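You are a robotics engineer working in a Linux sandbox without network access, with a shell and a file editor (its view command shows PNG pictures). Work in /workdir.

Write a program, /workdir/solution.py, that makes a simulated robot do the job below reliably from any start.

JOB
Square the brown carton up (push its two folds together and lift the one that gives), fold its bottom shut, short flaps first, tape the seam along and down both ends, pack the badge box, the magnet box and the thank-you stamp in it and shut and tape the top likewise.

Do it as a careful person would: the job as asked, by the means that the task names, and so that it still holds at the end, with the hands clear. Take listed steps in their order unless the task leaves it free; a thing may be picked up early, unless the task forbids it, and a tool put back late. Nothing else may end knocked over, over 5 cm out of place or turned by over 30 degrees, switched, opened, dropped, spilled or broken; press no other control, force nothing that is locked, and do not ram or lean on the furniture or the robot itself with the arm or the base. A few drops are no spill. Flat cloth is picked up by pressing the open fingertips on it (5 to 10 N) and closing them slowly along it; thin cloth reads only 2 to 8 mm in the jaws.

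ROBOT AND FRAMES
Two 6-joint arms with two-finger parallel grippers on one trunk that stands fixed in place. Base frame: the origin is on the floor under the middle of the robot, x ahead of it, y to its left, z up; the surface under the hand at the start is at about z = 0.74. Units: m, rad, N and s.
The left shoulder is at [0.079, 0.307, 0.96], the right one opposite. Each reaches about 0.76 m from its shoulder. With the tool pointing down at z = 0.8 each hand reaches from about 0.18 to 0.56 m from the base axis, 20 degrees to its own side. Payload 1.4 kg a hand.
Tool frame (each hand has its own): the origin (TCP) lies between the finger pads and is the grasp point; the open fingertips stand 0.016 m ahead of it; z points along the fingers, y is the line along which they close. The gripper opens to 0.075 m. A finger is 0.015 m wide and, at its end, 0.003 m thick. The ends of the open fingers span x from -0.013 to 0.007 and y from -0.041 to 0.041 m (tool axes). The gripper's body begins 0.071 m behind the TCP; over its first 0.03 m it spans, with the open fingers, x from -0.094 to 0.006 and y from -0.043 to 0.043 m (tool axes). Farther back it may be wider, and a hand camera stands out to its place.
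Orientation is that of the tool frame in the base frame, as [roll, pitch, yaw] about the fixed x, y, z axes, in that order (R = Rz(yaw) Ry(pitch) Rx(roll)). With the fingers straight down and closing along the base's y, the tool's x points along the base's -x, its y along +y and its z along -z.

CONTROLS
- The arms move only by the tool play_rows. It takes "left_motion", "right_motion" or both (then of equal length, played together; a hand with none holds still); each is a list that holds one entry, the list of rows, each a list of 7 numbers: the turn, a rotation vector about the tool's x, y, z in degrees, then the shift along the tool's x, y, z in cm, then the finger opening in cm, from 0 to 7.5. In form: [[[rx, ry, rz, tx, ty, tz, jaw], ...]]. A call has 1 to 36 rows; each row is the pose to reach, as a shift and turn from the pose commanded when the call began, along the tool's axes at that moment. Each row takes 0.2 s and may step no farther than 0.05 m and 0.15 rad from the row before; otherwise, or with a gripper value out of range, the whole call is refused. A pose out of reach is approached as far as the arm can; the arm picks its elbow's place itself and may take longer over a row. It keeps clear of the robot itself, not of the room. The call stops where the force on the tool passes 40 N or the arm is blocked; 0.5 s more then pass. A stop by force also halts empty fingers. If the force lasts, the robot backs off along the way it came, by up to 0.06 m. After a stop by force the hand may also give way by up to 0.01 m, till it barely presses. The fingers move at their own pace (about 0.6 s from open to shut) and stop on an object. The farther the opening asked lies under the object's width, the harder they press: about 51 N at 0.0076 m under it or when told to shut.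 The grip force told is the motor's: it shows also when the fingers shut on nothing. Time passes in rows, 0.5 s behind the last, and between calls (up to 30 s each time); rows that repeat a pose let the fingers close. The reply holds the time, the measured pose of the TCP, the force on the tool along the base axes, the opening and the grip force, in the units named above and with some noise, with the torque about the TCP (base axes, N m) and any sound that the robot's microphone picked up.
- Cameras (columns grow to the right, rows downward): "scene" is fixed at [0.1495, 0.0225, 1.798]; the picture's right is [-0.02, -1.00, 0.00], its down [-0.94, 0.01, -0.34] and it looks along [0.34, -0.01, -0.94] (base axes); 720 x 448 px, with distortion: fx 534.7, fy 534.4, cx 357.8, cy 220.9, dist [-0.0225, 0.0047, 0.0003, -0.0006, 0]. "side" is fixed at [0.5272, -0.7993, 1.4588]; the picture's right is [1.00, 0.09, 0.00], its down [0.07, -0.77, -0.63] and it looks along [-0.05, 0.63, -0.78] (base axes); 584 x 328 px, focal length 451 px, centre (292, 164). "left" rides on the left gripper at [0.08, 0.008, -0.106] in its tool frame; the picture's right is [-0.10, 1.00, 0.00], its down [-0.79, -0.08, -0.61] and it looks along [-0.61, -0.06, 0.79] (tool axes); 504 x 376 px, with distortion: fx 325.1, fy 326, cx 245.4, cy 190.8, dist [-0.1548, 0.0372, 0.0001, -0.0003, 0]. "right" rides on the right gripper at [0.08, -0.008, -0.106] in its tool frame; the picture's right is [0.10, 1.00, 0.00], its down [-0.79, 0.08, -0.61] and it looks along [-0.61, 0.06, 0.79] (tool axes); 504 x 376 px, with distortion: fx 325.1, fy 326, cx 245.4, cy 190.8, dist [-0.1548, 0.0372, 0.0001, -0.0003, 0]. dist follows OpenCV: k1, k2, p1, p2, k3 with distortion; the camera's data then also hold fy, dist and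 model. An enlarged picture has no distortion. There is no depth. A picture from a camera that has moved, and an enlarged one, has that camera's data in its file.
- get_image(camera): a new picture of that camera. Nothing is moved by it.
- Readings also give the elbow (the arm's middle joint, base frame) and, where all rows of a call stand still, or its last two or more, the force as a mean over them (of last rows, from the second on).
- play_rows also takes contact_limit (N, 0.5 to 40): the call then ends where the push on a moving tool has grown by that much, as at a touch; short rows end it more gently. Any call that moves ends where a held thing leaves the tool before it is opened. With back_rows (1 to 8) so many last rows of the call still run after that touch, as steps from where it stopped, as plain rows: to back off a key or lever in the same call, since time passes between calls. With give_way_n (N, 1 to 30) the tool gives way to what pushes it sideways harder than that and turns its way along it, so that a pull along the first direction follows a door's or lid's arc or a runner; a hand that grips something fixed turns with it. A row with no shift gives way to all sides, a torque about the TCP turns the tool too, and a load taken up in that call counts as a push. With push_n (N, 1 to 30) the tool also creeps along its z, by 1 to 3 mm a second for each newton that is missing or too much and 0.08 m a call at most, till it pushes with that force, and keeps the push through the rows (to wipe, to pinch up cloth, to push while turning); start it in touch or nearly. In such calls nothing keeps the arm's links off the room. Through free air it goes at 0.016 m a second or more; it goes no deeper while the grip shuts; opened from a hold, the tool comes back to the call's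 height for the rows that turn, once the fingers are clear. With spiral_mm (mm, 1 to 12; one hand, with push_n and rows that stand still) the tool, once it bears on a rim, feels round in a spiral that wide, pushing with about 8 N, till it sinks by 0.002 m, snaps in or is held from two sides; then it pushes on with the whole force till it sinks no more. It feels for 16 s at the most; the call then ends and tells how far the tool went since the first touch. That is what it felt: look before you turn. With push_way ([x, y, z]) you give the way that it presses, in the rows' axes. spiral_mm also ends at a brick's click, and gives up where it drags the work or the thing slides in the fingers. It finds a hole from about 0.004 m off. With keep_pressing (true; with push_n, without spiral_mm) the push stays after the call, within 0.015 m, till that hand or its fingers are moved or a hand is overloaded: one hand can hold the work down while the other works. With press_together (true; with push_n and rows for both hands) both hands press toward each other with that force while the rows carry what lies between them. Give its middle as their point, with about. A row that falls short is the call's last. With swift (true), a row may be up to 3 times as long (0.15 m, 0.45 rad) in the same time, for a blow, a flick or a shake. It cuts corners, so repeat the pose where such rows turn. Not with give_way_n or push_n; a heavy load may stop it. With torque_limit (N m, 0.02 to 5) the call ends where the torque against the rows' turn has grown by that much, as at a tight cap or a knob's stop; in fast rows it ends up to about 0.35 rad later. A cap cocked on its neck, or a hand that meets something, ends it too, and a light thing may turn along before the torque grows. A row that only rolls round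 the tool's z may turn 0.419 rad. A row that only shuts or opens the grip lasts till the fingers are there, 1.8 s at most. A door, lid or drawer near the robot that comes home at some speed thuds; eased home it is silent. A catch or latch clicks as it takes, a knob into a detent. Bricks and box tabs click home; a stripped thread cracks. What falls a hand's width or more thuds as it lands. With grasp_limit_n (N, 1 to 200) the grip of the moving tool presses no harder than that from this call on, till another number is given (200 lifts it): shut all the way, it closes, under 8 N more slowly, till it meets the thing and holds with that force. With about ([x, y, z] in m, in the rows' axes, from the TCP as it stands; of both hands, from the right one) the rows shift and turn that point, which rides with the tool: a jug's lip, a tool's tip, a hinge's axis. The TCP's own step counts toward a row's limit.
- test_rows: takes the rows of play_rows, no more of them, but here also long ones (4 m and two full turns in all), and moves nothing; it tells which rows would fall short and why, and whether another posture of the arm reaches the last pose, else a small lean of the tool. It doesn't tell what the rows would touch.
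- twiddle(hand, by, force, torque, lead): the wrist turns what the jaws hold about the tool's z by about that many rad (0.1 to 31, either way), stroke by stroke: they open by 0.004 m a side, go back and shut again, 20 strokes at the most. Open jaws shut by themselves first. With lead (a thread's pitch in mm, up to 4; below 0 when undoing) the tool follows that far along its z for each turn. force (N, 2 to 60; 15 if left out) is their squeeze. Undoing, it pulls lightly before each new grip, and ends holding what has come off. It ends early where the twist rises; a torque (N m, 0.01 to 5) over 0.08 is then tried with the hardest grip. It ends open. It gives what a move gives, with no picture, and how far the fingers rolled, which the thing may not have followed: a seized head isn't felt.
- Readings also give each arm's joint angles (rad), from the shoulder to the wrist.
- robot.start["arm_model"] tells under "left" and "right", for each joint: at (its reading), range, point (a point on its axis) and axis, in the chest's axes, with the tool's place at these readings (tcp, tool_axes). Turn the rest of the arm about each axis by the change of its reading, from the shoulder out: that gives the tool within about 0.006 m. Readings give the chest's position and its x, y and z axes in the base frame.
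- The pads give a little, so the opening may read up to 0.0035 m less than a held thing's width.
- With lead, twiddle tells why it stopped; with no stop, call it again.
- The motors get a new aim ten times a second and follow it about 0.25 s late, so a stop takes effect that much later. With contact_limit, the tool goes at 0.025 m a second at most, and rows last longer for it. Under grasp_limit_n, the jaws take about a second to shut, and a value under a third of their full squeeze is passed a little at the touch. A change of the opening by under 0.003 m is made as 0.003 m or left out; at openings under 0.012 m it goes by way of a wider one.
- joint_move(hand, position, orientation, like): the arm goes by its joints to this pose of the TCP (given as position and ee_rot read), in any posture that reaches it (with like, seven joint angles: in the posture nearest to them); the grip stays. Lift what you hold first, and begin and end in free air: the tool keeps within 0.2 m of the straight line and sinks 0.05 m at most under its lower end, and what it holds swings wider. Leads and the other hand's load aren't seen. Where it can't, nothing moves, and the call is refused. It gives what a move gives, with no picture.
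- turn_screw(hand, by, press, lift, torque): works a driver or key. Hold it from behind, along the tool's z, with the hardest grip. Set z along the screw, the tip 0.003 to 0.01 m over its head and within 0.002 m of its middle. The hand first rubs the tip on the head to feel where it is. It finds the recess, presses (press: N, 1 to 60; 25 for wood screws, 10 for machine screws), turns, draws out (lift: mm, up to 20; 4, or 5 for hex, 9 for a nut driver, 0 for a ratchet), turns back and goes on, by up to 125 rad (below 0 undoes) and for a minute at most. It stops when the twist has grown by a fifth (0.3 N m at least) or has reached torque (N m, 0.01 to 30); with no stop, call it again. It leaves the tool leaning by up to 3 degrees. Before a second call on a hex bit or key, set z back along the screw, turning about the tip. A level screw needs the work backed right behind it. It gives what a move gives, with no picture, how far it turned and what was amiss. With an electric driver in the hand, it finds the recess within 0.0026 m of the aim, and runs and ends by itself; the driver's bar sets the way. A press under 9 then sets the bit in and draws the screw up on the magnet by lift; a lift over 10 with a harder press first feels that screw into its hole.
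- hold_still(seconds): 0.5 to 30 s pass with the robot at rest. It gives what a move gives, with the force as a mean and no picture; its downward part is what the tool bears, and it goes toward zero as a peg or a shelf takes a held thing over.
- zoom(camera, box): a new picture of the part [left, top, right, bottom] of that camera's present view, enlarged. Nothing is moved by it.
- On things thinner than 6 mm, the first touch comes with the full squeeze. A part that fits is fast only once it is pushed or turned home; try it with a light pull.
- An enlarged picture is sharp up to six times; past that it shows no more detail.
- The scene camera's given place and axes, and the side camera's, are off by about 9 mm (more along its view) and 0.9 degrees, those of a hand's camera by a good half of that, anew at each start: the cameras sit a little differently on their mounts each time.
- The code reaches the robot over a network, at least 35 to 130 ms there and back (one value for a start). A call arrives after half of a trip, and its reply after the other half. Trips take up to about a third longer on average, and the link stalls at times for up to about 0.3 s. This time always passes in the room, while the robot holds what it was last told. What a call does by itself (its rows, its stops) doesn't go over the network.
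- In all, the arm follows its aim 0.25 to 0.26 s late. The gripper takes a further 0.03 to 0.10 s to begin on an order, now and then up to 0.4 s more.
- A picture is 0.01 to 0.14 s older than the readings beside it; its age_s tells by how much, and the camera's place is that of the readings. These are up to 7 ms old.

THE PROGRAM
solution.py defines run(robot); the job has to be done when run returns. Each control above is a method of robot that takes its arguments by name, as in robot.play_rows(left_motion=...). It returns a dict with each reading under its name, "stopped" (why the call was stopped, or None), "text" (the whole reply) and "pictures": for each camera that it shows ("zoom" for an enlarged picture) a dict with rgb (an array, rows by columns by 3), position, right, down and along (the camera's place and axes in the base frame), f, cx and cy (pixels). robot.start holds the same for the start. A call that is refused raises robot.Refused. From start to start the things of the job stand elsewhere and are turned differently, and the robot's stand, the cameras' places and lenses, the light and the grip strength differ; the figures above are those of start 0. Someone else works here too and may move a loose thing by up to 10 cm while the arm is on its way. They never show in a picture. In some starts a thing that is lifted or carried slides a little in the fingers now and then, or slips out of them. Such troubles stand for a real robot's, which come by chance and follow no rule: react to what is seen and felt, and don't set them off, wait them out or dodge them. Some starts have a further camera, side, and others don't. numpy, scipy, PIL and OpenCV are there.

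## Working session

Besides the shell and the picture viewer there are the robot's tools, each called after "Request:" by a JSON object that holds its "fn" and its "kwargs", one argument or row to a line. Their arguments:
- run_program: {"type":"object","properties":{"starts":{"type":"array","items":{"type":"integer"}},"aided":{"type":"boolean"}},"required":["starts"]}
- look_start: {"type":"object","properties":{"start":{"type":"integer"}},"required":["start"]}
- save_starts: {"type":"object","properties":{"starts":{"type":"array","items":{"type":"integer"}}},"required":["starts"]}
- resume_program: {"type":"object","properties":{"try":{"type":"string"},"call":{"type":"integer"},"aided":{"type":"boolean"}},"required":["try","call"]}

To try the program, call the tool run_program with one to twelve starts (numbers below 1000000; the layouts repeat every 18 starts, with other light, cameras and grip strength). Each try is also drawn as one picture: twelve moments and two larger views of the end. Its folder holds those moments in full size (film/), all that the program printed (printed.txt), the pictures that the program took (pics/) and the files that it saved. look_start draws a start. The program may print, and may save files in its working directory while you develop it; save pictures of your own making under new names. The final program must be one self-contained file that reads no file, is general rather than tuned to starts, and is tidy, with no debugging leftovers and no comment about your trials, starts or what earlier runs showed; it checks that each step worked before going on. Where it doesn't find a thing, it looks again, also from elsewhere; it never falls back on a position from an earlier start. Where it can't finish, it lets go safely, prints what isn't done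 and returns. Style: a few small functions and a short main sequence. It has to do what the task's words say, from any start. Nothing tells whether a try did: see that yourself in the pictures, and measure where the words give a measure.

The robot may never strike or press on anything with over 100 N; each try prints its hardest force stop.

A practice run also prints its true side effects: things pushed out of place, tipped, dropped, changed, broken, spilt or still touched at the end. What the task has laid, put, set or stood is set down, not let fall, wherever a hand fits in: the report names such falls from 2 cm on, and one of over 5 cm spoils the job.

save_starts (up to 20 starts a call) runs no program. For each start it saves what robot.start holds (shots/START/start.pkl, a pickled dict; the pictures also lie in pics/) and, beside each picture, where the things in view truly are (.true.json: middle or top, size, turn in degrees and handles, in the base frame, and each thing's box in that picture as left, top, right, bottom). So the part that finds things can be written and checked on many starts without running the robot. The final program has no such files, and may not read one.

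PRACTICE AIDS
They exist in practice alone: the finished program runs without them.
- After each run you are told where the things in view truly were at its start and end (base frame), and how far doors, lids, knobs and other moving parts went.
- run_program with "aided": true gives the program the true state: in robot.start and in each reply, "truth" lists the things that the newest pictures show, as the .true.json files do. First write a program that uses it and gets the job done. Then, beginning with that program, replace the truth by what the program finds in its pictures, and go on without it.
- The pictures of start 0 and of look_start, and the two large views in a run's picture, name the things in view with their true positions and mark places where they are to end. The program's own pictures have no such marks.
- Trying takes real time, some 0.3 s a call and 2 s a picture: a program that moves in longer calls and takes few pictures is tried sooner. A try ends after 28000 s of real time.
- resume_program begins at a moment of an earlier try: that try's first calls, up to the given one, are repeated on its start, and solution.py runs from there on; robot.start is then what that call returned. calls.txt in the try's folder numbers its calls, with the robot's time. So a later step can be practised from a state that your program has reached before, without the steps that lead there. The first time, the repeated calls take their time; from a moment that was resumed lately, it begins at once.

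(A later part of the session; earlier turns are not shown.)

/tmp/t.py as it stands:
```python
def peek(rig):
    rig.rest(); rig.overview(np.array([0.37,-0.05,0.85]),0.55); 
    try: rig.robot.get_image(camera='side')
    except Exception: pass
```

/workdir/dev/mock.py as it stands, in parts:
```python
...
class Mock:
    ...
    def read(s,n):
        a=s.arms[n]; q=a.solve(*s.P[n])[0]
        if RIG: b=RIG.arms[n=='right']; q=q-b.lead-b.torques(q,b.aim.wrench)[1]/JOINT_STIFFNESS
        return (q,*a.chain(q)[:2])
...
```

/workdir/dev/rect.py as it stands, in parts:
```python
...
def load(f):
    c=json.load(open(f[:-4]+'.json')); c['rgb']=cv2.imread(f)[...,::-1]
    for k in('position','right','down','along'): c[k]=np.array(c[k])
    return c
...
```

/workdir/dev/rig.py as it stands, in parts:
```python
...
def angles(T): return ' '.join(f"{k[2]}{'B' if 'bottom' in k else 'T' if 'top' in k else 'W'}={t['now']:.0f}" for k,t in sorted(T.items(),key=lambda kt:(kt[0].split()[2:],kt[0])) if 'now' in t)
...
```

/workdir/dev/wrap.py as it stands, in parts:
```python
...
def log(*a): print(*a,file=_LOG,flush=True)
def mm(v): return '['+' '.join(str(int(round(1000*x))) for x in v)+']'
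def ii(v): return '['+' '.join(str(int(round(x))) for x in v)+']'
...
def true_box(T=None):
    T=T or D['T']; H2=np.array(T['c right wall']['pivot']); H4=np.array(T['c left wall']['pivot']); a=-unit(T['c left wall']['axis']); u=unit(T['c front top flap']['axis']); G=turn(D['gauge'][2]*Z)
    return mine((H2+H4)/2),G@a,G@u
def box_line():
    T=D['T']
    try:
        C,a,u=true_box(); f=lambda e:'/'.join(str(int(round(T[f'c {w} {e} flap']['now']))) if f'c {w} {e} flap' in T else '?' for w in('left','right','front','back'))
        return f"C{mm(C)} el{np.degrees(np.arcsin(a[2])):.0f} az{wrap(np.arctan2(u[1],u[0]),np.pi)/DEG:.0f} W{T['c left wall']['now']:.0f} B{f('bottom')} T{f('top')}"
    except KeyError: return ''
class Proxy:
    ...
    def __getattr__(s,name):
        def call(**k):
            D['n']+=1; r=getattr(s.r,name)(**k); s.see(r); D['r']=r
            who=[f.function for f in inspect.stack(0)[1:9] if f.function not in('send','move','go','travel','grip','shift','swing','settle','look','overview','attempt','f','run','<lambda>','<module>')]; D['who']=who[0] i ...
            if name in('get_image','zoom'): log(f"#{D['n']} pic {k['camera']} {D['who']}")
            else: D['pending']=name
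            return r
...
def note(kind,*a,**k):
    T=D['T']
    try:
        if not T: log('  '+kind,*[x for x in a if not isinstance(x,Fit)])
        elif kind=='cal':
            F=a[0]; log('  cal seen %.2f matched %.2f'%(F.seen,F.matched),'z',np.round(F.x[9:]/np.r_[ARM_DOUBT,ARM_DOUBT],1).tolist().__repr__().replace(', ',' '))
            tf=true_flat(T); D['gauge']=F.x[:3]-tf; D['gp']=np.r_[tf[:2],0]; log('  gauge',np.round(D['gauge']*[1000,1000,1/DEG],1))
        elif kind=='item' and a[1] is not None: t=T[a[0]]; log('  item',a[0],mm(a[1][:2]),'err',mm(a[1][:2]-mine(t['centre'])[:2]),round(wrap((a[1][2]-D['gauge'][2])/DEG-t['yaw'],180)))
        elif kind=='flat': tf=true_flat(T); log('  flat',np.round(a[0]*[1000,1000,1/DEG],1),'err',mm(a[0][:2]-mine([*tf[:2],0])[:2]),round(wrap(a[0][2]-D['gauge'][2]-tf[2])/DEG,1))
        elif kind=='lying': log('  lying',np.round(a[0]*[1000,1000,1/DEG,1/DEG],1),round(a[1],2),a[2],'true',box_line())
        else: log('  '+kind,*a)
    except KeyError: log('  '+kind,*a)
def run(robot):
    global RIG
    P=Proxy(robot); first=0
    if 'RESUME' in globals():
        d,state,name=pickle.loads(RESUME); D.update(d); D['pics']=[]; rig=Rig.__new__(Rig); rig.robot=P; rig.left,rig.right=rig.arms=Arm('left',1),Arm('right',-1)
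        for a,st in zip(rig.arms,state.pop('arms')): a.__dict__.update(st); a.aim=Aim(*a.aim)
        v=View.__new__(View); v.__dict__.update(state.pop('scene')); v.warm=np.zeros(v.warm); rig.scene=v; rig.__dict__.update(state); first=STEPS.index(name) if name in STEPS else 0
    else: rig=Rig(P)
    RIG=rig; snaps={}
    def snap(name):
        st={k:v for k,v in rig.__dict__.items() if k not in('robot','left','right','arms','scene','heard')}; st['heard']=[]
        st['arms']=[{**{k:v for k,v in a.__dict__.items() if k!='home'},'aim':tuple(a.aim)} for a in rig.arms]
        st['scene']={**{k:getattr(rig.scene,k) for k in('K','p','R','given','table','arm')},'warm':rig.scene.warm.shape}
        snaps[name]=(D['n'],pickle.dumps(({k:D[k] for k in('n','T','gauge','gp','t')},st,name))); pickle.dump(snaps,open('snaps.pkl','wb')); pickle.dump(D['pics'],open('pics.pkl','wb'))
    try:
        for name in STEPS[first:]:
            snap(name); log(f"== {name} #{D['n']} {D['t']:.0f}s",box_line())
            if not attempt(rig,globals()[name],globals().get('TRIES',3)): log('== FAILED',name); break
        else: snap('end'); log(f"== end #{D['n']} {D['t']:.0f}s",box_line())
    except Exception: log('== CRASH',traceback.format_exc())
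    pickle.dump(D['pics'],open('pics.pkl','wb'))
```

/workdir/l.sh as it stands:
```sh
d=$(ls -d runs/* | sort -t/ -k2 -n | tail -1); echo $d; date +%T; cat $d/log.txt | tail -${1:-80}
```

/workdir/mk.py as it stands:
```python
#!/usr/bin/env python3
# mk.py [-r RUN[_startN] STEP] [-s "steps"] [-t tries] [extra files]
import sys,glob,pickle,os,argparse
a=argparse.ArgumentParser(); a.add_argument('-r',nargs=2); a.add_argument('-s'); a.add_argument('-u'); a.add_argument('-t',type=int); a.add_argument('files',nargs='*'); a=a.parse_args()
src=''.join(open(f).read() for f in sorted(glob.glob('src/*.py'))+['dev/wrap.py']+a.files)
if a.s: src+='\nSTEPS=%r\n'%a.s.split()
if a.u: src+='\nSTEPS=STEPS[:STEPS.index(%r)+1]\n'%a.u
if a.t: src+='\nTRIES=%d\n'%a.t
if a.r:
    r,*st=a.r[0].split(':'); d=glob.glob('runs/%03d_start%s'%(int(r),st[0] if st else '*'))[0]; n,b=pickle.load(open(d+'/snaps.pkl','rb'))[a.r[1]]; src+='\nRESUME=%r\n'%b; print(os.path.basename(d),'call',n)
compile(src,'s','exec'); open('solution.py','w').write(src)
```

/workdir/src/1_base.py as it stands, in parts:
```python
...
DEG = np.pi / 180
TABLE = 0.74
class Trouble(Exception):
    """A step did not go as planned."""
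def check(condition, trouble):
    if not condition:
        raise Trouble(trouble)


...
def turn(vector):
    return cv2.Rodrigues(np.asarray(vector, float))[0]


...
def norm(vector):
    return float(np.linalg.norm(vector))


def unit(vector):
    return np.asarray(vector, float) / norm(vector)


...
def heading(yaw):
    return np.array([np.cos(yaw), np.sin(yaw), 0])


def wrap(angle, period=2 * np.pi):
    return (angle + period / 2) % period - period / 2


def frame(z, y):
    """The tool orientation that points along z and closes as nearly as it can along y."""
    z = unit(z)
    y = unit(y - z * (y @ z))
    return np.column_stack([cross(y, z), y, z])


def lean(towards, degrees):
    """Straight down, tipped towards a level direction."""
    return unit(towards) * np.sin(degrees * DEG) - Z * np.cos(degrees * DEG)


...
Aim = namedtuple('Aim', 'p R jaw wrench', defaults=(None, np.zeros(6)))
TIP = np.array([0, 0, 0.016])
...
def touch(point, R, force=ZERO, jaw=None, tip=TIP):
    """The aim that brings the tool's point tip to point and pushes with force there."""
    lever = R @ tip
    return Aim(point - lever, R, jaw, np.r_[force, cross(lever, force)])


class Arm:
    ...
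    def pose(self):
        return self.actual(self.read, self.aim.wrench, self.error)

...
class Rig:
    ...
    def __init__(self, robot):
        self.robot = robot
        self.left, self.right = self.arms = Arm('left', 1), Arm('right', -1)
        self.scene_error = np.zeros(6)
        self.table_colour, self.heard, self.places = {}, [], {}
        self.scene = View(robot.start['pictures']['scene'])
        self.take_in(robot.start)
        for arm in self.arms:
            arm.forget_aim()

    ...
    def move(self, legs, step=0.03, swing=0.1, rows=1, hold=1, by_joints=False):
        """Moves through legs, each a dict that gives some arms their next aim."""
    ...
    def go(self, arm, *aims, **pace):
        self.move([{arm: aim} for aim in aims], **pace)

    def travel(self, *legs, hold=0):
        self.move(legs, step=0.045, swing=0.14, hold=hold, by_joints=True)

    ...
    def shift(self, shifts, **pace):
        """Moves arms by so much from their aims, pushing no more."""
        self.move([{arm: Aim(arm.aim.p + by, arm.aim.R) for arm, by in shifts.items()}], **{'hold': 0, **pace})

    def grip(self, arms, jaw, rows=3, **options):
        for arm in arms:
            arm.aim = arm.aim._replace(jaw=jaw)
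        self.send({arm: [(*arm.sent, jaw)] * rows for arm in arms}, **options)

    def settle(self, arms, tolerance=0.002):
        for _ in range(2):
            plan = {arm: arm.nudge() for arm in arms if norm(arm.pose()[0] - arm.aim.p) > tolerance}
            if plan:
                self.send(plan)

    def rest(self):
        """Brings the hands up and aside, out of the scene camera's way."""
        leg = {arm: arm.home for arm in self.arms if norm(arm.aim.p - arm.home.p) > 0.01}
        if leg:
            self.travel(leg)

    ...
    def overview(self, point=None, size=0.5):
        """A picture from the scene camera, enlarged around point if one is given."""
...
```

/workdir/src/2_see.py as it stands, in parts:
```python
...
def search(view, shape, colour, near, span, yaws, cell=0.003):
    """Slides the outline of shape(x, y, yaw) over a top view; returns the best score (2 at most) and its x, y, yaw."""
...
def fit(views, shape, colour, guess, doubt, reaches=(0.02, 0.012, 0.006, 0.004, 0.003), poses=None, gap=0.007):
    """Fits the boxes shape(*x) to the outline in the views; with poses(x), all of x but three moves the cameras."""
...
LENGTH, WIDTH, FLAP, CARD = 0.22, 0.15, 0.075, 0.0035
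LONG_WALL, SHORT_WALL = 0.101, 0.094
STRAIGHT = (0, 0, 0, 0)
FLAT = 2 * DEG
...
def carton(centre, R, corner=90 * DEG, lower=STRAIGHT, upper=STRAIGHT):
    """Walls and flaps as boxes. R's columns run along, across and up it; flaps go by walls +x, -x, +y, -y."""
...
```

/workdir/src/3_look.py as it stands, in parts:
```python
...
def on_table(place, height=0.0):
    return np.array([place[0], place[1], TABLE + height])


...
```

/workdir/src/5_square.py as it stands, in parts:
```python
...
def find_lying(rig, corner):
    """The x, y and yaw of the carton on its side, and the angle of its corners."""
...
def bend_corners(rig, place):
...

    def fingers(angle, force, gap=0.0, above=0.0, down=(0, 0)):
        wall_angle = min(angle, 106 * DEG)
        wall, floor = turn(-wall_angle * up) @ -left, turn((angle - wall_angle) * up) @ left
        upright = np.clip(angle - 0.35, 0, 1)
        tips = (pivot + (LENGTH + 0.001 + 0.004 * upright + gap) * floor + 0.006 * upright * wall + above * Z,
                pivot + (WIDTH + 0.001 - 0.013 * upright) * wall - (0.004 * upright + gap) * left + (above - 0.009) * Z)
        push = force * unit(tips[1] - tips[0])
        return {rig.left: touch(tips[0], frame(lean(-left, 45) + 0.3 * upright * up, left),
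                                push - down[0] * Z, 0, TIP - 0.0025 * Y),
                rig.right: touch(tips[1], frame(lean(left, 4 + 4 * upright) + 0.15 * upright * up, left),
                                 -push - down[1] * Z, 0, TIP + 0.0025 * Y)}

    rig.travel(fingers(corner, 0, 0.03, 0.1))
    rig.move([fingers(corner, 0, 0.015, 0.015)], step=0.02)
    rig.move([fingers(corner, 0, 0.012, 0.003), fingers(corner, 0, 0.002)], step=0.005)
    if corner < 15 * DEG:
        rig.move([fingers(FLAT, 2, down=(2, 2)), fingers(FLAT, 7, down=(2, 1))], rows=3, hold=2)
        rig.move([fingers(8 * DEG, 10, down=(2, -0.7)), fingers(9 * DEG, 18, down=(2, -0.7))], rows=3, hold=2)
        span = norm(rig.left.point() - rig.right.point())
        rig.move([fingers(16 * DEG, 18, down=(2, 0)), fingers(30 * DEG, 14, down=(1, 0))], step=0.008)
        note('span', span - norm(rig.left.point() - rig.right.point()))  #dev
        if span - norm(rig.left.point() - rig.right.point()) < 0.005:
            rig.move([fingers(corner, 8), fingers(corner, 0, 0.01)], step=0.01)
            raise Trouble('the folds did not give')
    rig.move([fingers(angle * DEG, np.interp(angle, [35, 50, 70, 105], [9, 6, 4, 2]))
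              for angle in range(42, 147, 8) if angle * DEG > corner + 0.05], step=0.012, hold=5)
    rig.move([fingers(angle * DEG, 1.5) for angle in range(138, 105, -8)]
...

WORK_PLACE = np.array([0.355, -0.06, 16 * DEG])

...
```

```bash
cd /workdir; ./l.sh 400 | cut -c1-200
```

```text
runs/058_start5
02:23:16
== square #126 184s C[397 -77 746] el0 az-89 W2 B0/0/0/0 T0/0/0/0
#127 pic scene find_lying
  lying [396.8 -76.9   0.7   4. ] 1.0 [0.28, 0.32, 0.35, 0.58, 1.0] true C[397 -77 746] el0 az-89 W2 B0/0/0/0 T0/0/0/0
#128 187s bend_corners |l[388 143 835] e[-6 2 -7]2d F[0 -1 1] g0 |r[395 -296 841] e[-4 -1 -4]1d F[-2 0 -1] g0 C[397 -77 746] el0 az-89 W2 B0/0/0/0 T0/0/0/0
#129 189s bend_corners |l[390 126 754] e[-4 1 -3]1d F[0 1 1] g0 |r[398 -282 760] e[-2 -1 0]0d F[1 0 1] g0 C[397 -77 746] el0 az-89 W2 B0/0/0/0 T0/0/0/0
#130 191s bend_corners |l[389 120 742] e[-6 7 0]2d F[-1 4 6] g0 |r[398 -267 745] e[-1 0 0]0d F[0 0 0] g0 C[397 -77 746] el0 az-89 W2 B0/0/0/0 T0/0/0/0
#131 194s bend_corners |l[388 110 741] e[-6 -1 -1]1d F[-2 8 6] g0 |r[397 -263 738] e[-3 3 -2]1d F[0 -8 4] g0 C[397 -76 746] el0 az-89 W2 B0/0/0/0 T0/0/0/0
#132 196s bend_corners |l[389 111 739] e[-6 0 -2]1d F[-1 18 2] g0 |r[396 -260 757] e[-2 3 -1]2d F[0 -18 0] g0 C[398 -75 755] el0 az-90 W9 B0/0/0/0 T0/0/0/0
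#133 198s bend_corners |l[393 110 741] e[-2 0 -1]1d F[3 15 -2] g0 |r[396 -243 811] e[-3 1 2]1d F[0 -15 3] g0 C[398 -66 782] el0 az-90 W31 B0/0/0/0 T0/0/0/0
  span 0.011271682307604558
#134 206s bend_corners |l[393 80 870] e[-2 6 -10]2d F[0 3 -2] g0 |r[396 -85 866] e[-1 -4 -1]1d F[-2 -4 0] g0 C[403 -1 882] el0 az89 W135 B0/0/0/0 T0/0/0/0
#135 pic scene bend_corners
  most C[403 -1 882] el0 az89 W135 B0/0/0/0 T0/0/0/0
#136 212s bend_corners |l[392 127 746] e[-3 -2 -2]1d F[1 -2 -1] g0 |r[397 -159 866] e[0 -1 -4]1d F[2 1 0] g0 C[402 -13 818] el0 az90 W82 B0/0/0/0 T0/0/0/0
#137 213s bend_corners |l[400 169 789] e[6 1 1]2d F[-1 0 -1] g0 |r[403 -197 911] e[5 0 1]1d F[0 0 0] g0 C[402 -13 818] el0 az90 W82 B0/0/0/0 T0/0/0/0
#138 216s rest C[402 -13 818] el0 az90 W82 B0/0/0/0 T0/0/0/0
#139 pic scene find_lying
  lying [401.8 -15.3  -0.1  82.3] 0.97 [0.18, 0.32, 0.54, 0.72, 0.97, 0.97] true C[402 -13 818] el0 az90 W82 B0/0/0/0 T0/0/0/0
#140 219s bend_corners |l[393 146 839] e[-10 5 -8]3d F[1 0 1] g0 |r[400 -172 967] e[-1 -1 -4]1d F[-4 0 -1] g0 C[402 -13 818] el0 az90 W82 B0/0/0/0 T0/0/0/0
#141 221s bend_corners |l[400 127 761] e[-2 2 -2]1d F[0 1 1] g0 |r[400 -158 885] e[-1 -3 -1]1d F[0 -2 1] g0 C[402 -13 818] el0 az90 W82 B0/0/0/0 T0/0/0/0
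#142 223s bend_corners |l[401 113 747] e[-2 1 -1]1d F[0 1 1] g0 |r[403 -143 871] e[1 -1 0]0d F[-3 -2 0] g0 C[402 -13 818] el0 az90 W82 B0/0/0/0 T0/0/0/0
#143 229s bend_corners |l[403 68 886] e[1 16 -16]4d F[0 6 -4] g0 |r[398 -98 866] e[-3 -14 0]4d F[-1 -6 1] g0 C[402 -15 884] el0 az88 W135 B0/0/0/0 T0/0/0/0
#144 pic scene bend_corners
  most C[402 -15 885] el0 az88 W135 B0/0/0/0 T0/0/0/0
#145 234s bend_corners |l[399 126 746] e[-3 0 -2]1d F[1 0 -1] g0 |r[399 -160 866] e[-2 1 -4]1d F[4 0 0] g0 C[400 -9 818] el0 az89 W90 B0/0/0/0 T0/0/0/0
#146 235s bend_corners |l[412 167 791] e[9 1 3]2d F[0 -1 -1] g0 |r[404 -200 909] e[3 0 -1]1d F[0 0 0] g0 C[400 -9 818] el0 az89 W90 B0/0/0/0 T0/0/0/0
#147 239s rest C[400 -9 818] el0 az89 W90 B0/0/0/0 T0/0/0/0
#148 pic scene find_lying
  lying [399.6 -11.   -0.4  88.8] 0.84 [0.1, 0.3, 0.63, 0.82, 0.84, 0.84] true C[400 -9 818] el0 az89 W90 B0/0/0/0 T0/0/0/0
== end #148 239s C[400 -9 818] el0 az89 W90 B0/0/0/0 T0/0/0/0
```

```bash
cd /workdir; sed -i "s/D\['n'\]+=1; r=getattr(s.r,name)(\*\*k);/r=getattr(s.r,name)(**k); D['n']+=1;/" dev/wrap.py
cat > l.sh <<'E'
n=$(ls runs | cut -d_ -f1 | sort -n | tail -1)
for d in runs/${n}_*; do if [ $d/log.txt -nt solution.py ]; then echo $d; grep -v "${2:-^zzz}" $d/log.txt | tail -${1:-80} | cut -c1-210; else echo "old $d"; fi; done
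E
./mk.py -r 55:14 end -s "square stand peek" -t 1 /tmp/t.py
```

```text
055_start14 call 119
```

Request:
{"fn": "resume_program", "kwargs": {
  "try": "055_start14",
  "call": 118,
  "aided": true
}}

```text
start 14: the program ran to its end; ended at 189 s after 12 calls; force stops 0; side effects: none; picture: runs/059_start14/film.png
truly, at the start (base frame, m): badge box middle [0.451, -0.01, 0.755], turned -33.0 degrees; brown carton inside top [0.414, -0.192, 0.818], turned -112.0 degrees; magnet box middle [0.436, 0.163, 0.757], turned 96.0 degrees; thank-you stamp middle [0.701, 0.06, 0.752], turned -178.0 degrees; brown carton front bottom flap middle [0.373, -0.175, 0.742], turned to 0.0 degrees (shut 90.0, open 0.0); brown carton left bottom flap middle [0.39, -0.144, 0.748], turned to 0.0 degrees (shut 90.0, open 0.0); brown carton back bottom flap middle [0.318, -0.314, 0.751], turned to 0.0 degrees (shut 90.0, open 0.0); brown carton left wall middle [0.469, -0.175, 0.748], turned to 2.0 degrees (shut 90.0, open 0.0); brown carton back wall middle [0.4, -0.347, 0.751], turned to 178.0 degrees (shut 90.0, open 0.0); brown carton front top flap middle [0.538, -0.241, 0.742], turned to 0.0 degrees (shut 90.0, open 0.0); brown carton left top flap middle [0.548, -0.207, 0.748], turned to 0.0 degrees (shut 90.0, open 0.0); brown carton back top flap middle [0.483, -0.38, 0.751], turned to 0.0 degrees (shut 90.0, open 0.0)
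truly, at the end (base frame, m): brown carton middle [0.392, 0.052, 0.742], turned -85.0 degrees; badge box middle [0.387, 0.326, 0.755], turned 0.0 degrees; brown carton inside top [0.348, 0.048, 0.818], turned -85.0 degrees; magnet box middle [0.285, 0.322, 0.757], turned 138.0 degrees; thank-you stamp middle [0.704, 0.039, 0.752], turned -179.0 degrees; brown carton right bottom flap middle [0.324, -0.139, 0.744], turned to 0.1 degrees (shut 90.0, open 0.0); brown carton back bottom flap middle [0.317, -0.105, 0.751], turned to 0.0 degrees (shut 90.0, open 0.0); brown carton right wall middle [0.408, -0.132, 0.744], turned to 2.0 degrees (shut 90.0, open 0.0); brown carton left bottom flap middle [0.305, 0.08, 0.748], turned to 0.0 degrees (shut 90.0, open 0.0); brown carton left wall middle [0.389, 0.087, 0.748], turned to 2.0 degrees (shut 90.0, open 0.0); brown carton back wall middle [0.405, -0.097, 0.751], turned to 178.0 degrees (shut 90.0, open 0.0)
truly, parts that move: brown carton front bottom flap turns from 90 (shut) to 0 (open) degrees: 0 at the start, 0 to 0 on the way, 0 at the end; brown carton left bottom flap turns from 90 (shut) to 0 (open) degrees: 0 at the start, 0 to 0 on the way, 0 at the end; brown carton back bottom flap turns from 90 (shut) to 0 (open) degrees: 0 at the start, 0 to 0 on the way, 0 at the end; brown carton left wall turns from 90 (shut) to 0 (open) degrees: 2 at the start, 2 to 2 on the way, 2 at the end; brown carton back wall turns from 90 (shut) to 0 (open) degrees: 178 at the start, 178 to 178 on the way, 178 at the end; brown carton front top flap turns from 90 (shut) to 0 (open) degrees: 0 at the start, 0 to 0 on the way, 0 at the end; brown carton left top flap turns from 90 (shut) to 0 (open) degrees: 0 at the start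, 0 to 0 on the way, 0 at the end; brown carton back top flap turns from 90 (shut) to 0 (open) degrees: 0 at the start, 0 to 0 on the way, 0 at the end
square: the folds did not give
```

```bash
cd /workdir; ./l.sh 400 "bend_corners\| pic "
```

```text
runs/059_start14
== square #119 163s 
  lying [398.3 -79.3   4.6   2.3] 1.0 [0.27, 0.28, 0.32, 0.56, 1.0] true 
  span -0.002491596014815828
  TROUBLE square the folds did not give
#128 184s back_off |l[387 102 770] e[4 -14 27]7d F[1 -2 10] g74 |r[406 -256 745] e[-8 20 5]5d F[-2 5 6] g74 
#129 186s back_off |l[385 118 937] e[2 0 -1]1d F[1 -1 -2] g75 |r[420 -279 932] e[6 -2 -3]1d F[0 0 -1] g74 
#130 188s back_off |l[297 373 1051] e[-92 244 115]50d F[-1 -2 -1] g75 |r[414 -279 933] e[-1 -2 -1]1d F[1 0 -2] g74 
#131 189s back_off |r[280 -380 1048] e[-141 -101 113]25d F[1 0 1] g74 
== FAILED square
```

```bash
cd /workdir; grep bend_c runs/059_start14/log.txt | cut -c1-200; grep -A40 "#79" runs/055_start14/log.txt | grep -v " pic \|rest" | tail -16 | cut -c1-170
```

```text
#121 169s bend_corners |l[375 139 837] e[-6 1 -4]1d F[0 0 0] g0 |r[410 -295 839] e[-6 2 -1]1d F[-3 0 1] g0 
#122 171s bend_corners |l[379 124 757] e[-3 1 0]1d F[0 0 1] g0 |r[411 -282 756] e[-4 0 1]1d F[-1 0 2] g0 
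#123 173s bend_corners |l[380 112 740] e[-3 2 -1]1d F[-2 2 2] g0 |r[412 -270 741] e[-1 -1 0]0d F[0 0 2] g0 
#124 175s bend_corners |l[378 93 746] e[-4 -14 4]3d F[-2 1 2] g0 |r[407 -233 740] e[-6 32 0]7d F[-1 0 2] g0 
#125 177s bend_corners |l[378 64 771] e[-5 -42 27]12d F[-2 1 0] g0 |r[397 -177 767] e[-16 83 8]19d F[1 -1 -1] g0 
#126 180s bend_corners |l[380 67 772] e[-3 -39 27]11d F[2 0 -2] g0 |r[400 -174 813] e[-11 68 3]16d F[0 0 -1] g0 
#127 183s bend_corners |l[385 117 746] e[3 -1 4]1d F[-1 -1 1] g0 |r[407 -278 740] e[-8 -1 0]1d F[-4 0 1] g0 
#91 109s take |l[615 66 802] e[-1 -1 -1]1d F[-2 1 1] g75 
  item thank-you stamp None
#95 118s take |l[614 66 801] e[-2 -1 -2]0d F[-3 1 2] g75 
  item thank-you stamp [688 64] err [-10 1] 1
#97 120s take |l[695 63 757] e[-5 1 -1]1d F[-1 0 1] g75 
#98 124s take |l[697 63 758] e[-3 1 -1]1d F[-3 1 2] g40 
#99 128s set_aside |l[487 323 797] e[-5 1 -9]2d F[3 0 -2] g40 
#100 129s set_aside |l[486 321 757] e[-6 -1 -4]1d F[0 -1 1] g40 
#101 131s let_go |l[488 321 758] e[-4 -1 -3]1d F[0 0 2] g75 
#102 132s let_go |l[498 324 845] e[5 2 3]2d F[-1 -1 -1] g75 
== centre_flat #102 132s 
  flat [ 424.4 -274.1  -21.8] err [0 0] 0.0
#106 140s centre_flat |l[426 -155 824] e[-18 16 -6]1d F[-2 2 0] g0 |r[400 -376 829] e[-4 1 -1]1d F[0 1 1] g0 
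#107 142s centre_flat |l[434 -163 746] e[-11 8 -2]0d F[0 0 8] g0 |r[396 -374 753] e[-8 3 5]2d F[-1 -2 17] g0 
#108 146s centre_flat |l[362 30 745] e[-3 -3 -3]1d F[2 -3 2] g0 |r[416 -182 754] e[10 -8 6]3d F[-2 -2 9] g0 
#109 147s centre_flat |l[368 26 822] e[3 -7 2]2d F[0 0 -1] g0 |r[415 -176 822] e[9 -3 2]2d F[0 0 -1] g0 
```

```bash
cd /workdir; python3 - <<'E'
s=open('src/5_square.py').read()
a=s.index("    def fingers(angle, force"); b=s.index("        span = norm(")
s=s[:a]+'''    level = np.zeros(2)

    def fingers(angle, force, gap=0.0, above=0.0, down=(0, 0)):
        wall_angle = min(angle, 106 * DEG)
        wall, floor = turn(-wall_angle * up) @ -left, turn((angle - wall_angle) * up) @ left
        upright = np.clip(angle - 0.35, 0, 1)
        tips = np.outer(level + above, Z) + pivot + [
            (LENGTH + 0.001 + 0.004 * upright + gap) * floor + 0.006 * upright * wall,
            (WIDTH + 0.001 - 0.013 * upright) * wall - (0.004 * upright + gap) * left - 0.009 * Z]
        push = force * unit(tips[1] - tips[0])
        return {rig.left: touch(tips[0], frame(lean(-left, 45) + 0.3 * upright * up, left),
                                push - down[0] * Z, 0, TIP - 0.0025 * Y),
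                rig.right: touch(tips[1], frame(lean(left, 4 + 4 * upright) + 0.15 * upright * up, left),
                                 -push - down[1] * Z, 0, TIP + 0.0025 * Y)}

    rig.travel(fingers(corner, 0, 0.03, 0.1))
    rig.move([fingers(corner, 0, 0.015, 0.015)], step=0.02)
    if corner > 15 * DEG:
        rig.move([fingers(corner, 0, 0.012, 0.003), fingers(corner, 0, 0.002)], step=0.005)
    else:
        rig.move([fingers(FLAT, 0, 0.012, 0.003), fingers(FLAT, 0, 0.012, -0.002, (3, 3))], rows=2, hold=2)
        level += [arm.pose()[0][2] - arm.aim.p[2] - 0.002 for arm in rig.arms]
        note('level', level)  #dev
        rig.move([fingers(FLAT, 0, 0.01, 0, (2, 0)), fingers(FLAT, 1, 0.002, 0, (2, 0)), fingers(FLAT, 7, down=(2.5, 0))],
                 rows=3, hold=2)
        rig.move([fingers(8 * DEG, 10, down=(2.5, -0.7)), fingers(9 * DEG, 18, down=(2.5, -0.7))], rows=3, hold=2)
'''+s[b:]
s=s.replace("left\n\n    level","left\n    level")
open('src/5_square.py','w').write(s)
s=open('dev/wrap.py').read()
s=s.replace("u=unit(T['c front top flap']['axis']);","u=unit(next(T[k]['axis'] for k in('c front top flap','c back top flap','c front bottom flap','c back bottom flap','zz') if k in T or k=='zz'));")
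s=s.replace("H2=np.array(T['c right wall']['pivot']); H4=np.array(T['c left wall']['pivot']);","H2=np.array(T['c right wall']['pivot']); H4=np.array(T['c left wall']['pivot']);")
open('dev/wrap.py','w').write(s)
E
./mk.py -r 55:14 end -s "square stand peek" -t 1 /tmp/t.py
```

```text
055_start14 call 119
```

Request:
{"fn": "resume_program", "kwargs": {
  "try": "055_start14",
  "call": 118,
  "aided": true
}}

```text
start 14: the program ran to its end; ended at 243 s after 33 calls; force stops 0; side effects: none; picture: runs/060_start14/film.png
truly, at the start (base frame, m): badge box middle [0.451, -0.01, 0.755], turned -33.0 degrees; brown carton inside top [0.414, -0.192, 0.818], turned -112.0 degrees; magnet box middle [0.436, 0.163, 0.757], turned 96.0 degrees; thank-you stamp middle [0.701, 0.06, 0.752], turned -178.0 degrees; brown carton front bottom flap middle [0.373, -0.175, 0.742], turned to 0.0 degrees (shut 90.0, open 0.0); brown carton left bottom flap middle [0.39, -0.144, 0.748], turned to 0.0 degrees (shut 90.0, open 0.0); brown carton back bottom flap middle [0.318, -0.314, 0.751], turned to 0.0 degrees (shut 90.0, open 0.0); brown carton left wall middle [0.469, -0.175, 0.748], turned to 2.0 degrees (shut 90.0, open 0.0); brown carton back wall middle [0.4, -0.347, 0.751], turned to 178.0 degrees (shut 90.0, open 0.0); brown carton front top flap middle [0.538, -0.241, 0.742], turned to 0.0 degrees (shut 90.0, open 0.0); brown carton left top flap middle [0.548, -0.207, 0.748], turned to 0.0 degrees (shut 90.0, open 0.0); brown carton back top flap middle [0.483, -0.38, 0.751], turned to 0.0 degrees (shut 90.0, open 0.0)
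truly, at the end (base frame, m): brown carton middle [0.297, 0.0, 0.866], turned -159.0 degrees; badge box middle [0.387, 0.326, 0.755], turned 0.0 degrees; brown carton inside top [0.325, -0.072, 0.911], turned -159.0 degrees; magnet box middle [0.285, 0.322, 0.757], turned 138.0 degrees; thank-you stamp middle [0.704, 0.039, 0.752], turned -179.0 degrees; brown carton back bottom flap middle [0.369, -0.139, 0.955], turned to -4.7 degrees (shut 90.0, open 0.0); brown carton right bottom flap middle [0.228, -0.109, 0.951], turned to 0.1 degrees (shut 90.0, open 0.0); brown carton back wall middle [0.368, -0.136, 0.866], turned to 83.5 degrees (shut 90.0, open 0.0); brown carton right wall middle [0.228, -0.109, 0.866], turned to 96.5 degrees (shut 90.0, open 0.0); brown carton back top flap middle [0.368, -0.136, 0.778], turned to 0.0 degrees (shut 90.0, open 0.0); brown carton right top flap middle [0.228, -0.109, 0.782], turned to 0.0 degrees (shut 90.0, open 0.0); brown carton front bottom flap middle [0.297, 0.0, 0.955], turned to 0.1 degrees (shut 90.0, open 0.0); brown carton left bottom flap middle [0.437, -0.027, 0.951], turned to 0.0 degrees (shut 90.0, open 0.0); brown carton left wall middle [0.437, -0.027, 0.866], turned to 96.5 degrees (shut 90.0, open 0.0)
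truly, parts that move: brown carton front bottom flap turns from 90 (shut) to 0 (open) degrees: 0 at the start, 0 to 0.1 on the way, 0.1 at the end; brown carton left bottom flap turns from 90 (shut) to 0 (open) degrees: 0 at the start, 0 to 0 on the way, 0 at the end; brown carton back bottom flap turns from 90 (shut) to 0 (open) degrees: 0 at the start, -20.6 to 0.3 on the way, -4.7 at the end; brown carton left wall turns from 90 (shut) to 0 (open) degrees: 2 at the start, 2 to 135 on the way, 96.5 at the end; brown carton back wall turns from 90 (shut) to 0 (open) degrees: 178 at the start, 45 to 178 on the way, 83.5 at the end; brown carton front top flap turns from 90 (shut) to 0 (open) degrees: 0 at the start, 0 to 2.7 on the way, 1.4 at the end; brown carton left top flap turns from 90 (shut) to 0 (open) degrees: 0 at the start, 0 to 0 on the way, -0 at the end; brown carton back top flap turns from 90 (shut) to 0 (open) degrees: 0 at the start, 0 to 0 on the way, 0 at the end
```

```bash
cd /workdir; ./l.sh 400 " pic "
```

```text
runs/060_start14
== square #119 163s 
  lying [398.3 -79.3   4.6   2.3] 1.0 [0.27, 0.28, 0.33, 0.56, 1.0] true C[399 -78 746] el0 az-87 W2 B0/0/0/0 T0/0/0/0
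#121 169s bend_corners |l[373 141 836] e[-7 3 -6]2d F[0 0 0] g0 |r[409 -295 839] e[-7 2 -1]1d F[-3 1 1] g0 C[399 -78 746] el0 az-85 W2 B0/0/0/0 T0/0/0/0
#122 171s bend_corners |l[379 124 757] e[-2 1 0]1d F[0 0 1] g0 |r[410 -282 757] e[-4 0 1]1d F[-1 0 2] g0 C[399 -78 746] el0 az-85 W2 B0/0/0/0 T0/0/0/0
#123 173s bend_corners |l[377 123 734] e[-5 3 -5]2d F[-1 3 7] g0 |r[411 -280 739] e[-4 -1 1]1d F[0 -1 7] g0 C[399 -78 746] el0 az-85 W2 B0/0/0/0 T0/0/0/0
  level [-0.007 -0.001]
#124 176s bend_corners |l[381 112 734] e[-2 4 -1]1d F[-4 11 6] g0 |r[410 -254 741] e[-4 12 2]2d F[3 -5 1] g0 C[397 -66 746] el0 az-85 W2 B0/0/0/0 T0/0/0/0
#125 178s bend_corners |l[383 112 732] e[0 4 -3]1d F[-4 19 2] g0 |r[411 -256 753] e[-3 9 -4]2d F[2 -18 -1] g0 C[398 -67 752] el0 az-85 W6 B0/0/0/0 T0/0/0/0
#126 180s bend_corners |l[386 110 734] e[3 2 -1]1d F[2 17 0] g0 |r[410 -241 808] e[-2 4 0]2d F[1 -13 4] g0 C[398 -60 780] el0 az-85 W29 B0/0/0/0 T0/0/0/0
  span 0.010202592584561743
#127 185s bend_corners |l[380 112 748] e[-8 51 -137]1d F[2 2 -2] g0 |r[399 -84 864] e[0 -1 -2]0d F[-3 -4 0] g0 C[389 21 826] el0 az-83 W106 B0/0/0/0 T0/0/0/0
#128 189s bend_corners |l[385 72 873] e[-2 10 -12]3d F[0 4 -2] g0 |r[403 -86 866] e[4 -3 -1]2d F[-2 -5 0] g0 C[400 -1 887] el0 az-86 W135 B0/0/0/0 T0/0/0/0
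#129 194s bend_corners |l[378 127 738] e[-4 1 -3]1d F[2 -1 -1] g0 |r[401 -161 865] e[-3 -1 -4]1d F[3 1 0] g0 C[397 -4 818] el0 az-85 W83 B0/0/0/0 T0/0/0/0
#130 196s bend_corners |l[383 166 781] e[4 0 0]0d F[-1 0 -2] g0 |r[409 -201 909] e[0 -2 -1]1d F[-1 0 -1] g0 C[397 -4 818] el0 az-85 W83 B0/0/0/0 T0/0/0/0
#131 198s rest C[397 -4 818] el0 az-85 W83 B0/0/0/0 T0/0/0/0
  lying [397.   -5.4   5.   83.9] 0.99 [0.33, 0.52, 0.74, 0.99, 0.99, 0.99] true C[397 -4 818] el0 az-85 W83 B0/0/0/0 T0/0/0/0
#133 201s bend_corners |l[374 151 842] e[-10 2 -5]3d F[0 0 0] g0 |r[409 -155 967] e[-1 3 -5]1d F[-2 0 -1] g0 C[397 -4 818] el0 az-85 W83 B0/0/0/0 T0/0/0/0
#134 203s bend_corners |l[380 135 759] e[-6 2 -3]1d F[0 0 2] g0 |r[406 -144 885] e[-3 -1 -1]1d F[1 0 2] g0 C[397 -4 818] el0 az-85 W83 B0/0/0/0 T0/0/0/0
#135 205s bend_corners |l[386 122 747] e[-1 2 -1]0d F[-2 1 1] g0 |r[406 -131 871] e[-2 -1 0]1d F[-3 -1 0] g0 C[397 -4 818] el0 az-85 W83 B0/0/0/0 T0/0/0/0
#136 211s bend_corners |l[390 81 878] e[-1 12 -13]4d F[1 4 -2] g0 |r[403 -83 867] e[0 -7 0]2d F[-3 -6 0] g0 C[396 3 878] el0 az-85 W135 B0/0/0/0 T0/0/0/0
#137 216s bend_corners |l[381 133 746] e[-4 0 -1]1d F[0 -1 -2] g0 |r[408 -153 865] e[-2 0 -5]1d F[4 2 0] g0 C[394 3 818] el0 az-84 W89 B0/0/0/0 T0/0/0/0
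#138 217s bend_corners |l[390 173 789] e[7 1 1]2d F[1 0 -2] g0 |r[416 -192 910] e[3 0 0]1d F[0 0 -1] g0 C[394 3 818] el0 az-84 W89 B0/0/0/0 T0/0/0/0
#139 220s rest C[394 3 818] el0 az-84 W89 B0/0/0/0 T0/0/0/0
  lying [393.6   1.3   5.7  89.8] 0.98 [0.13, 0.33, 0.52, 0.98, 0.98, 0.98] true C[394 3 818] el0 az-84 W89 B0/0/0/0 T0/0/0/0
== stand #140 220s C[394 3 818] el0 az-84 W89 B0/0/0/0 T0/0/0/0
  lying [393.6   1.4   5.7  89.9] 0.98 [0.12, 0.35, 0.55, 0.98, 0.98] true C[394 3 818] el0 az-84 W89 B0/0/0/0 T0/0/0/0
  ease [np.float64(0.24), np.float64(0.32), np.float64(0.68), np.float64(0.87), np.float64(0.9), np.float64(0.68), np.float64(0.56), np.float64(0.53), np.float64(0.6)]
#142 226s stand |r[254 -18 1019] e[-3 -1 -2]1d F[1 2 1] g60 C[394 3 818] el0 az-84 W89 B0/0/0/0 T0/0/0/0
#143 228s stand |r[301 7 898] e[1 -1 -3]1d F[-2 -2 1] g60 C[394 3 818] el0 az-84 W89 B0/0/0/0 T0/0/0/0
#144 230s stand |r[308 18 918] e[8 10 16]3d F[-1 0 4] g3 C[399 10 821] el-3 az-85 W90 B0/0/0/-21 T0/0/3/0
#145 234s stand |r[323 -63 1011] e[-72 66 46]57d F[0 -2 -1] g3 C[311 -67 887] el-53 az66 W83 B0/0/0/-6 T0/0/1/0
#146 238s stand |r[389 -129 964] e[-2 1 1]1d F[0 0 1] g3 C[331 -67 868] el-89 az17 W102 B0/0/0/0 T0/0/3/0
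  stood C[331 -67 868] el-89 az17 W102 B0/0/0/0 T0/0/3/0
#148 240s stand |r[389 -129 961] e[-2 1 -2]1d F[0 0 1] g30 C[329 -65 866] el-90 az21 W96 B0/0/0/-5 T0/0/1/0
#149 241s stand |r[378 -132 1013] e[4 3 3]1d F[1 0 -1] g30 C[329 -65 866] el-90 az21 W96 B0/0/0/-5 T0/0/1/0
== peek #149 241s C[329 -65 866] el-90 az21 W96 B0/0/0/-5 T0/0/1/0
#150 243s rest C[329 -65 866] el-90 az21 W96 B0/0/0/-5 T0/0/1/0
== end #152 243s C[329 -65 866] el-90 az21 W96 B0/0/0/-5 T0/0/1/0
```

```bash
cd /workdir; ./m.py -s -2 -c 2 -w 640
```

```text
runs/060_start14 2 (1280, 422)
```

View /workdir/v/m.png

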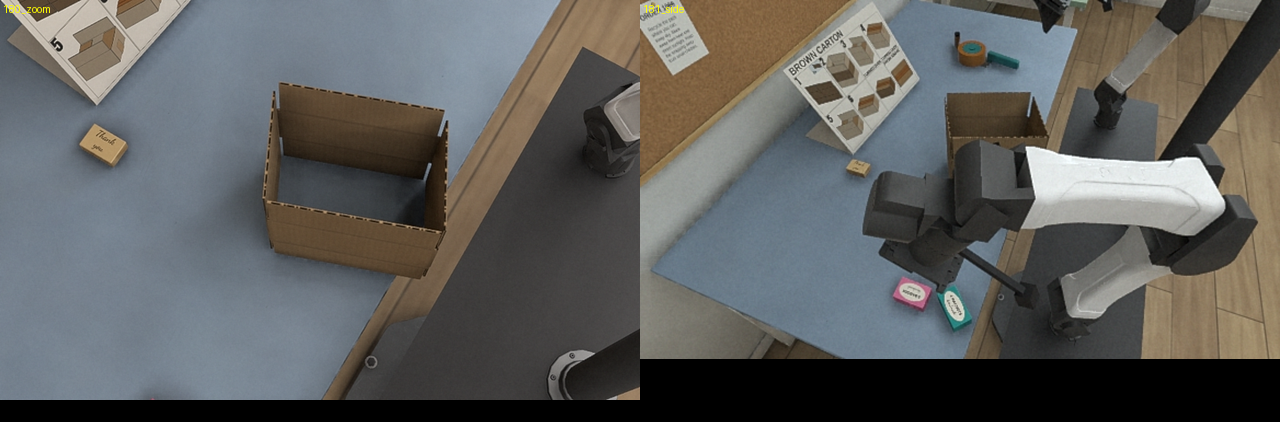

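```bash
cd /workdir; python3 - <<'E'
import pickle
n,b=pickle.load(open('runs/055_start14/snaps.pkl','rb'))['end']; d,st,_=pickle.loads(b); print(d['T']['thank-you stamp'],d['T']['magnet box'])
E
sed -n '60,66p;90,103p' runs/055_start14/calls.txt | cut -c1-150; ls runs/055_start14
```

```text
{'name': 'thank-you stamp', 'centre': [0.493, 0.317, 0.752], 'size': [0.06, 0.04, 0.025], 'yaw': 180.0, 'tilt': 0, 'foot_top_z': [0.74, 0.765]} {'name': 'magnet box', 'centre': [0.284, 0.323, 0.757], 'size': [0.085, 0.045, 0.035], 'yaw': 138.0, 'tilt': 0, 'foot_top_z': [0.74, 0.775]}
60 47.3 s joint_move
61 47.4 s get_image
62 50.7 s play_rows
63 50.8 s get_image
64 53.0 s play_rows
65 56.6 s play_rows
66 59.5 s play_rows
90 108.8 s play_rows
91 108.9 s get_image
92 112.8 s play_rows
93 112.8 s get_image
94 117.5 s play_rows
95 117.6 s get_image
96 120.1 s play_rows
97 124.0 s play_rows
98 127.6 s play_rows
99 129.2 s play_rows
100 130.6 s play_rows
101 132.0 s play_rows
102 134.3 s play_rows
103 134.4 s get_image
calls.txt
film
film.png
log.txt
pics
pics.pkl
printed.txt
snaps.pkl
solution.py
```

```bash
cd /workdir; python3 - <<'E'
s=open('src/5_square.py').read()
a=s.index("WORK_PLACE =")
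s=s[:a].rstrip()+'\n'
open('src/5_square.py','w').write(s)
open('src/6_stand.py','w').write('''

# ---- standing the carton up and moving it

WORK_PLACE = np.array([0.355, -0.06, 16 * DEG])
SAG = 12 * DEG


class Box:
    """The standing carton: the middle of its rim, and its directions along and across the seam."""

    def __init__(self, place, rim, flaps=STRAIGHT):
        self.place, self.flaps = place, flaps
        self.c, self.u, self.v = np.array([place[0], place[1], rim]), heading(place[2]), heading(place[2] + np.pi / 2)

    def at(self, u, v, z):
        return self.c + u * self.u + v * self.v + z * Z


def rim_height(upright):
    return TABLE + LONG_WALL + (CARD if upright else FLAP + 0.0005)


def standing_carton(upright):
    """The carton on its closed bottom, or else on its top flaps, which may sway."""
    def shape(x, y, yaw, corner=90 * DEG, sway=0.0, *flaps):
        height = rim_height(upright) - LONG_WALL / 2 - (not upright) * FLAP * (1 - np.cos(sway))
        return carton(np.array([x, y, height]), turn(yaw * Z), corner,
                      np.full(4, 90 * DEG) if upright else (0, 0, sway, -sway), flaps or STRAIGHT)
    return shape


def find_box(rig, flaps=STRAIGHT):
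    """Measures the standing carton, whose upper flaps are folded in by about these angles."""
    shape, (x, y, yaw) = standing_carton(rig.upright), rig.places['carton']
    rig.rest()
    view = rig.overview(np.array([x, y, TABLE + 0.1]), 0.55)
    place = search(view, lambda *place: shape(*place, 90 * DEG, 0, *flaps), 'brown', np.array([x, y]), 0.13,
                   yaw + np.arange(-32, 33, 4) * DEG)[1]
    found = fit([view], shape, 'brown', np.r_[place, 90 * DEG, 0, flaps], [0.02, 0.02, 0.1, 0.1, 0.05] + [0.1] * 4)
    note('box', found.x, found.seen, found.matched)  #dev
    check(found.seen > 0.25 and found.matched > 0.6, 'the carton does not stand as it should')
    rig.places['carton'] = found.x[:3]
    return Box(found.x[:3], rim_height(rig.upright), found.x[5:])


def by_flap(box, sag=0.0, lift=0.0):
    """The right hand's aim for holding the carton by its right flap, tipped so far that it hangs level."""
    R = turn(box.place[2] * Z) @ turn(sag * X)
    return Aim(box.at(0, -(WIDTH + CARD) / 2, lift) + 0.058 * R[:, 2], R @ frame(lean(X, 22), Y))


def set_down(rig):
    """Lowers the carton that hangs from the right hand onto the work place."""
    box = Box(WORK_PLACE, rim_height(rig.upright))
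    rig.go(rig.right, by_flap(box, SAG, 0.022), step=0.02, hold=0)
    rig.go(rig.right, by_flap(box, SAG, 0.004), by_flap(box), step=0.006, swing=0.05)
    rig.settle([rig.right])
    rig.grip([rig.right], 0.03)
    rig.shift({rig.right: 0.05 * Z})
    rig.places['carton'] = WORK_PLACE


def stand(rig):
    """Tips the carton up onto its top flaps by a bottom flap, and turns it lengthwise."""
    arm, place = rig.right, find_lying(rig, 90 * DEG)
    held = np.array([-LONG_WALL / 2 - 0.058, 0, (WIDTH + CARD) / 2])
    foot = np.array([LONG_WALL / 2 + FLAP, 0, -WIDTH / 2 - CARD])
    start = on_table(place) + turn(place[2] * Z) @ held
    end = by_flap(Box(WORK_PLACE, TABLE), SAG).p

    def tipped(share):
        yaw, pitch = place[2] + (WORK_PLACE[2] - 90 * DEG - place[2]) * share ** 1.5, (28 + 62 * share) * DEG
        height = (turn(pitch * Y) @ (held - foot))[2] + min(0.022, 0.1 * share)
        return Aim(on_table(start + (end - start) * [share ** 2, share, 0], height),
                   turn(yaw * Z) @ turn((pitch + SAG * share) * Y) @ frame(heading(22 * DEG), -Z))

    pinch = Aim(on_table(start, 0.176), tipped(0).R, 0.06)
    before = pinch._replace(p=pinch.p - 0.055 * pinch.R[:, 2] * [1, 1, 0])
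    rig.travel({arm: before._replace(p=before.p + 0.12 * Z)})
    rig.go(arm, before, pinch, step=0.02)
    rig.grip([arm], 0)
    check(arm.gap > 0.001, 'the flap is not in the fingers')
    rig.go(arm, *map(tipped, np.linspace(0, 1, 13)[1:]), step=0.015, swing=0.07, hold=0)
    note('hang', rig.overview() and box_line())  #dev
    set_down(rig)


def bring_to_work_place(rig, flaps=STRAIGHT):
    """Carries the standing carton by a flap until it is where both arms can work on it."""
    for _ in range(4):
        box = find_box(rig, flaps)
        if (np.abs(box.place - WORK_PLACE) < [0.012, 0.012, 3.5 * DEG]).all():
            return box
        pinch = by_flap(box, box.flaps[3] * -1)._replace(jaw=0.05)
        rig.travel({rig.right: pinch._replace(p=pinch.p + 0.07 * Z)})
        rig.go(rig.right, pinch, step=0.02)
        rig.grip([rig.right], 0)
        check(rig.right.gap > 0.001, 'the flap is not in the fingers')
        rig.go(rig.right, by_flap(box, SAG, 0.004), by_flap(box, SAG, 0.022), step=0.01, swing=0.05, hold=0)
        note('hang', rig.overview() and box_line())  #dev
        set_down(rig)
    raise Trouble('the carton could not be brought to its place')
''')
s=open('src/1_base.py').read()
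s=s.replace("        self.table_colour, self.heard, self.places = {}, [], {}\n","        self.table_colour, self.heard, self.places, self.upright = {}, [], {}, False\n")
open('src/1_base.py','w').write(s)
s=open('dev/wrap.py').read()
s=s.replace("        else: log('  '+kind,*a)\n    except","        elif kind=='box': log('  box',mm(a[0][:2]),ii(a[0][2:]/DEG),round(a[1],2),round(a[2],2),'true',box_line())\n        else: log('  '+kind,*a)\n    except")
s=s.replace("rig.scene=v; rig.__dict__.update(state)","rig.scene=v; rig.upright=False; rig.__dict__.update(state)")
open('dev/wrap.py','w').write(s)
E
cat > /tmp/t.py <<'E'
def again(rig):
    global WORK_PLACE
    W0=WORK_PLACE; WORK_PLACE=W0+[0.03,0.04,-0.2]; bring_to_work_place(rig); WORK_PLACE=W0; bring_to_work_place(rig)
E
./mk.py -r 58 end -s "stand bring_to_work_place again" -t 1 /tmp/t.py
```

```text
058_start5 call 148
```

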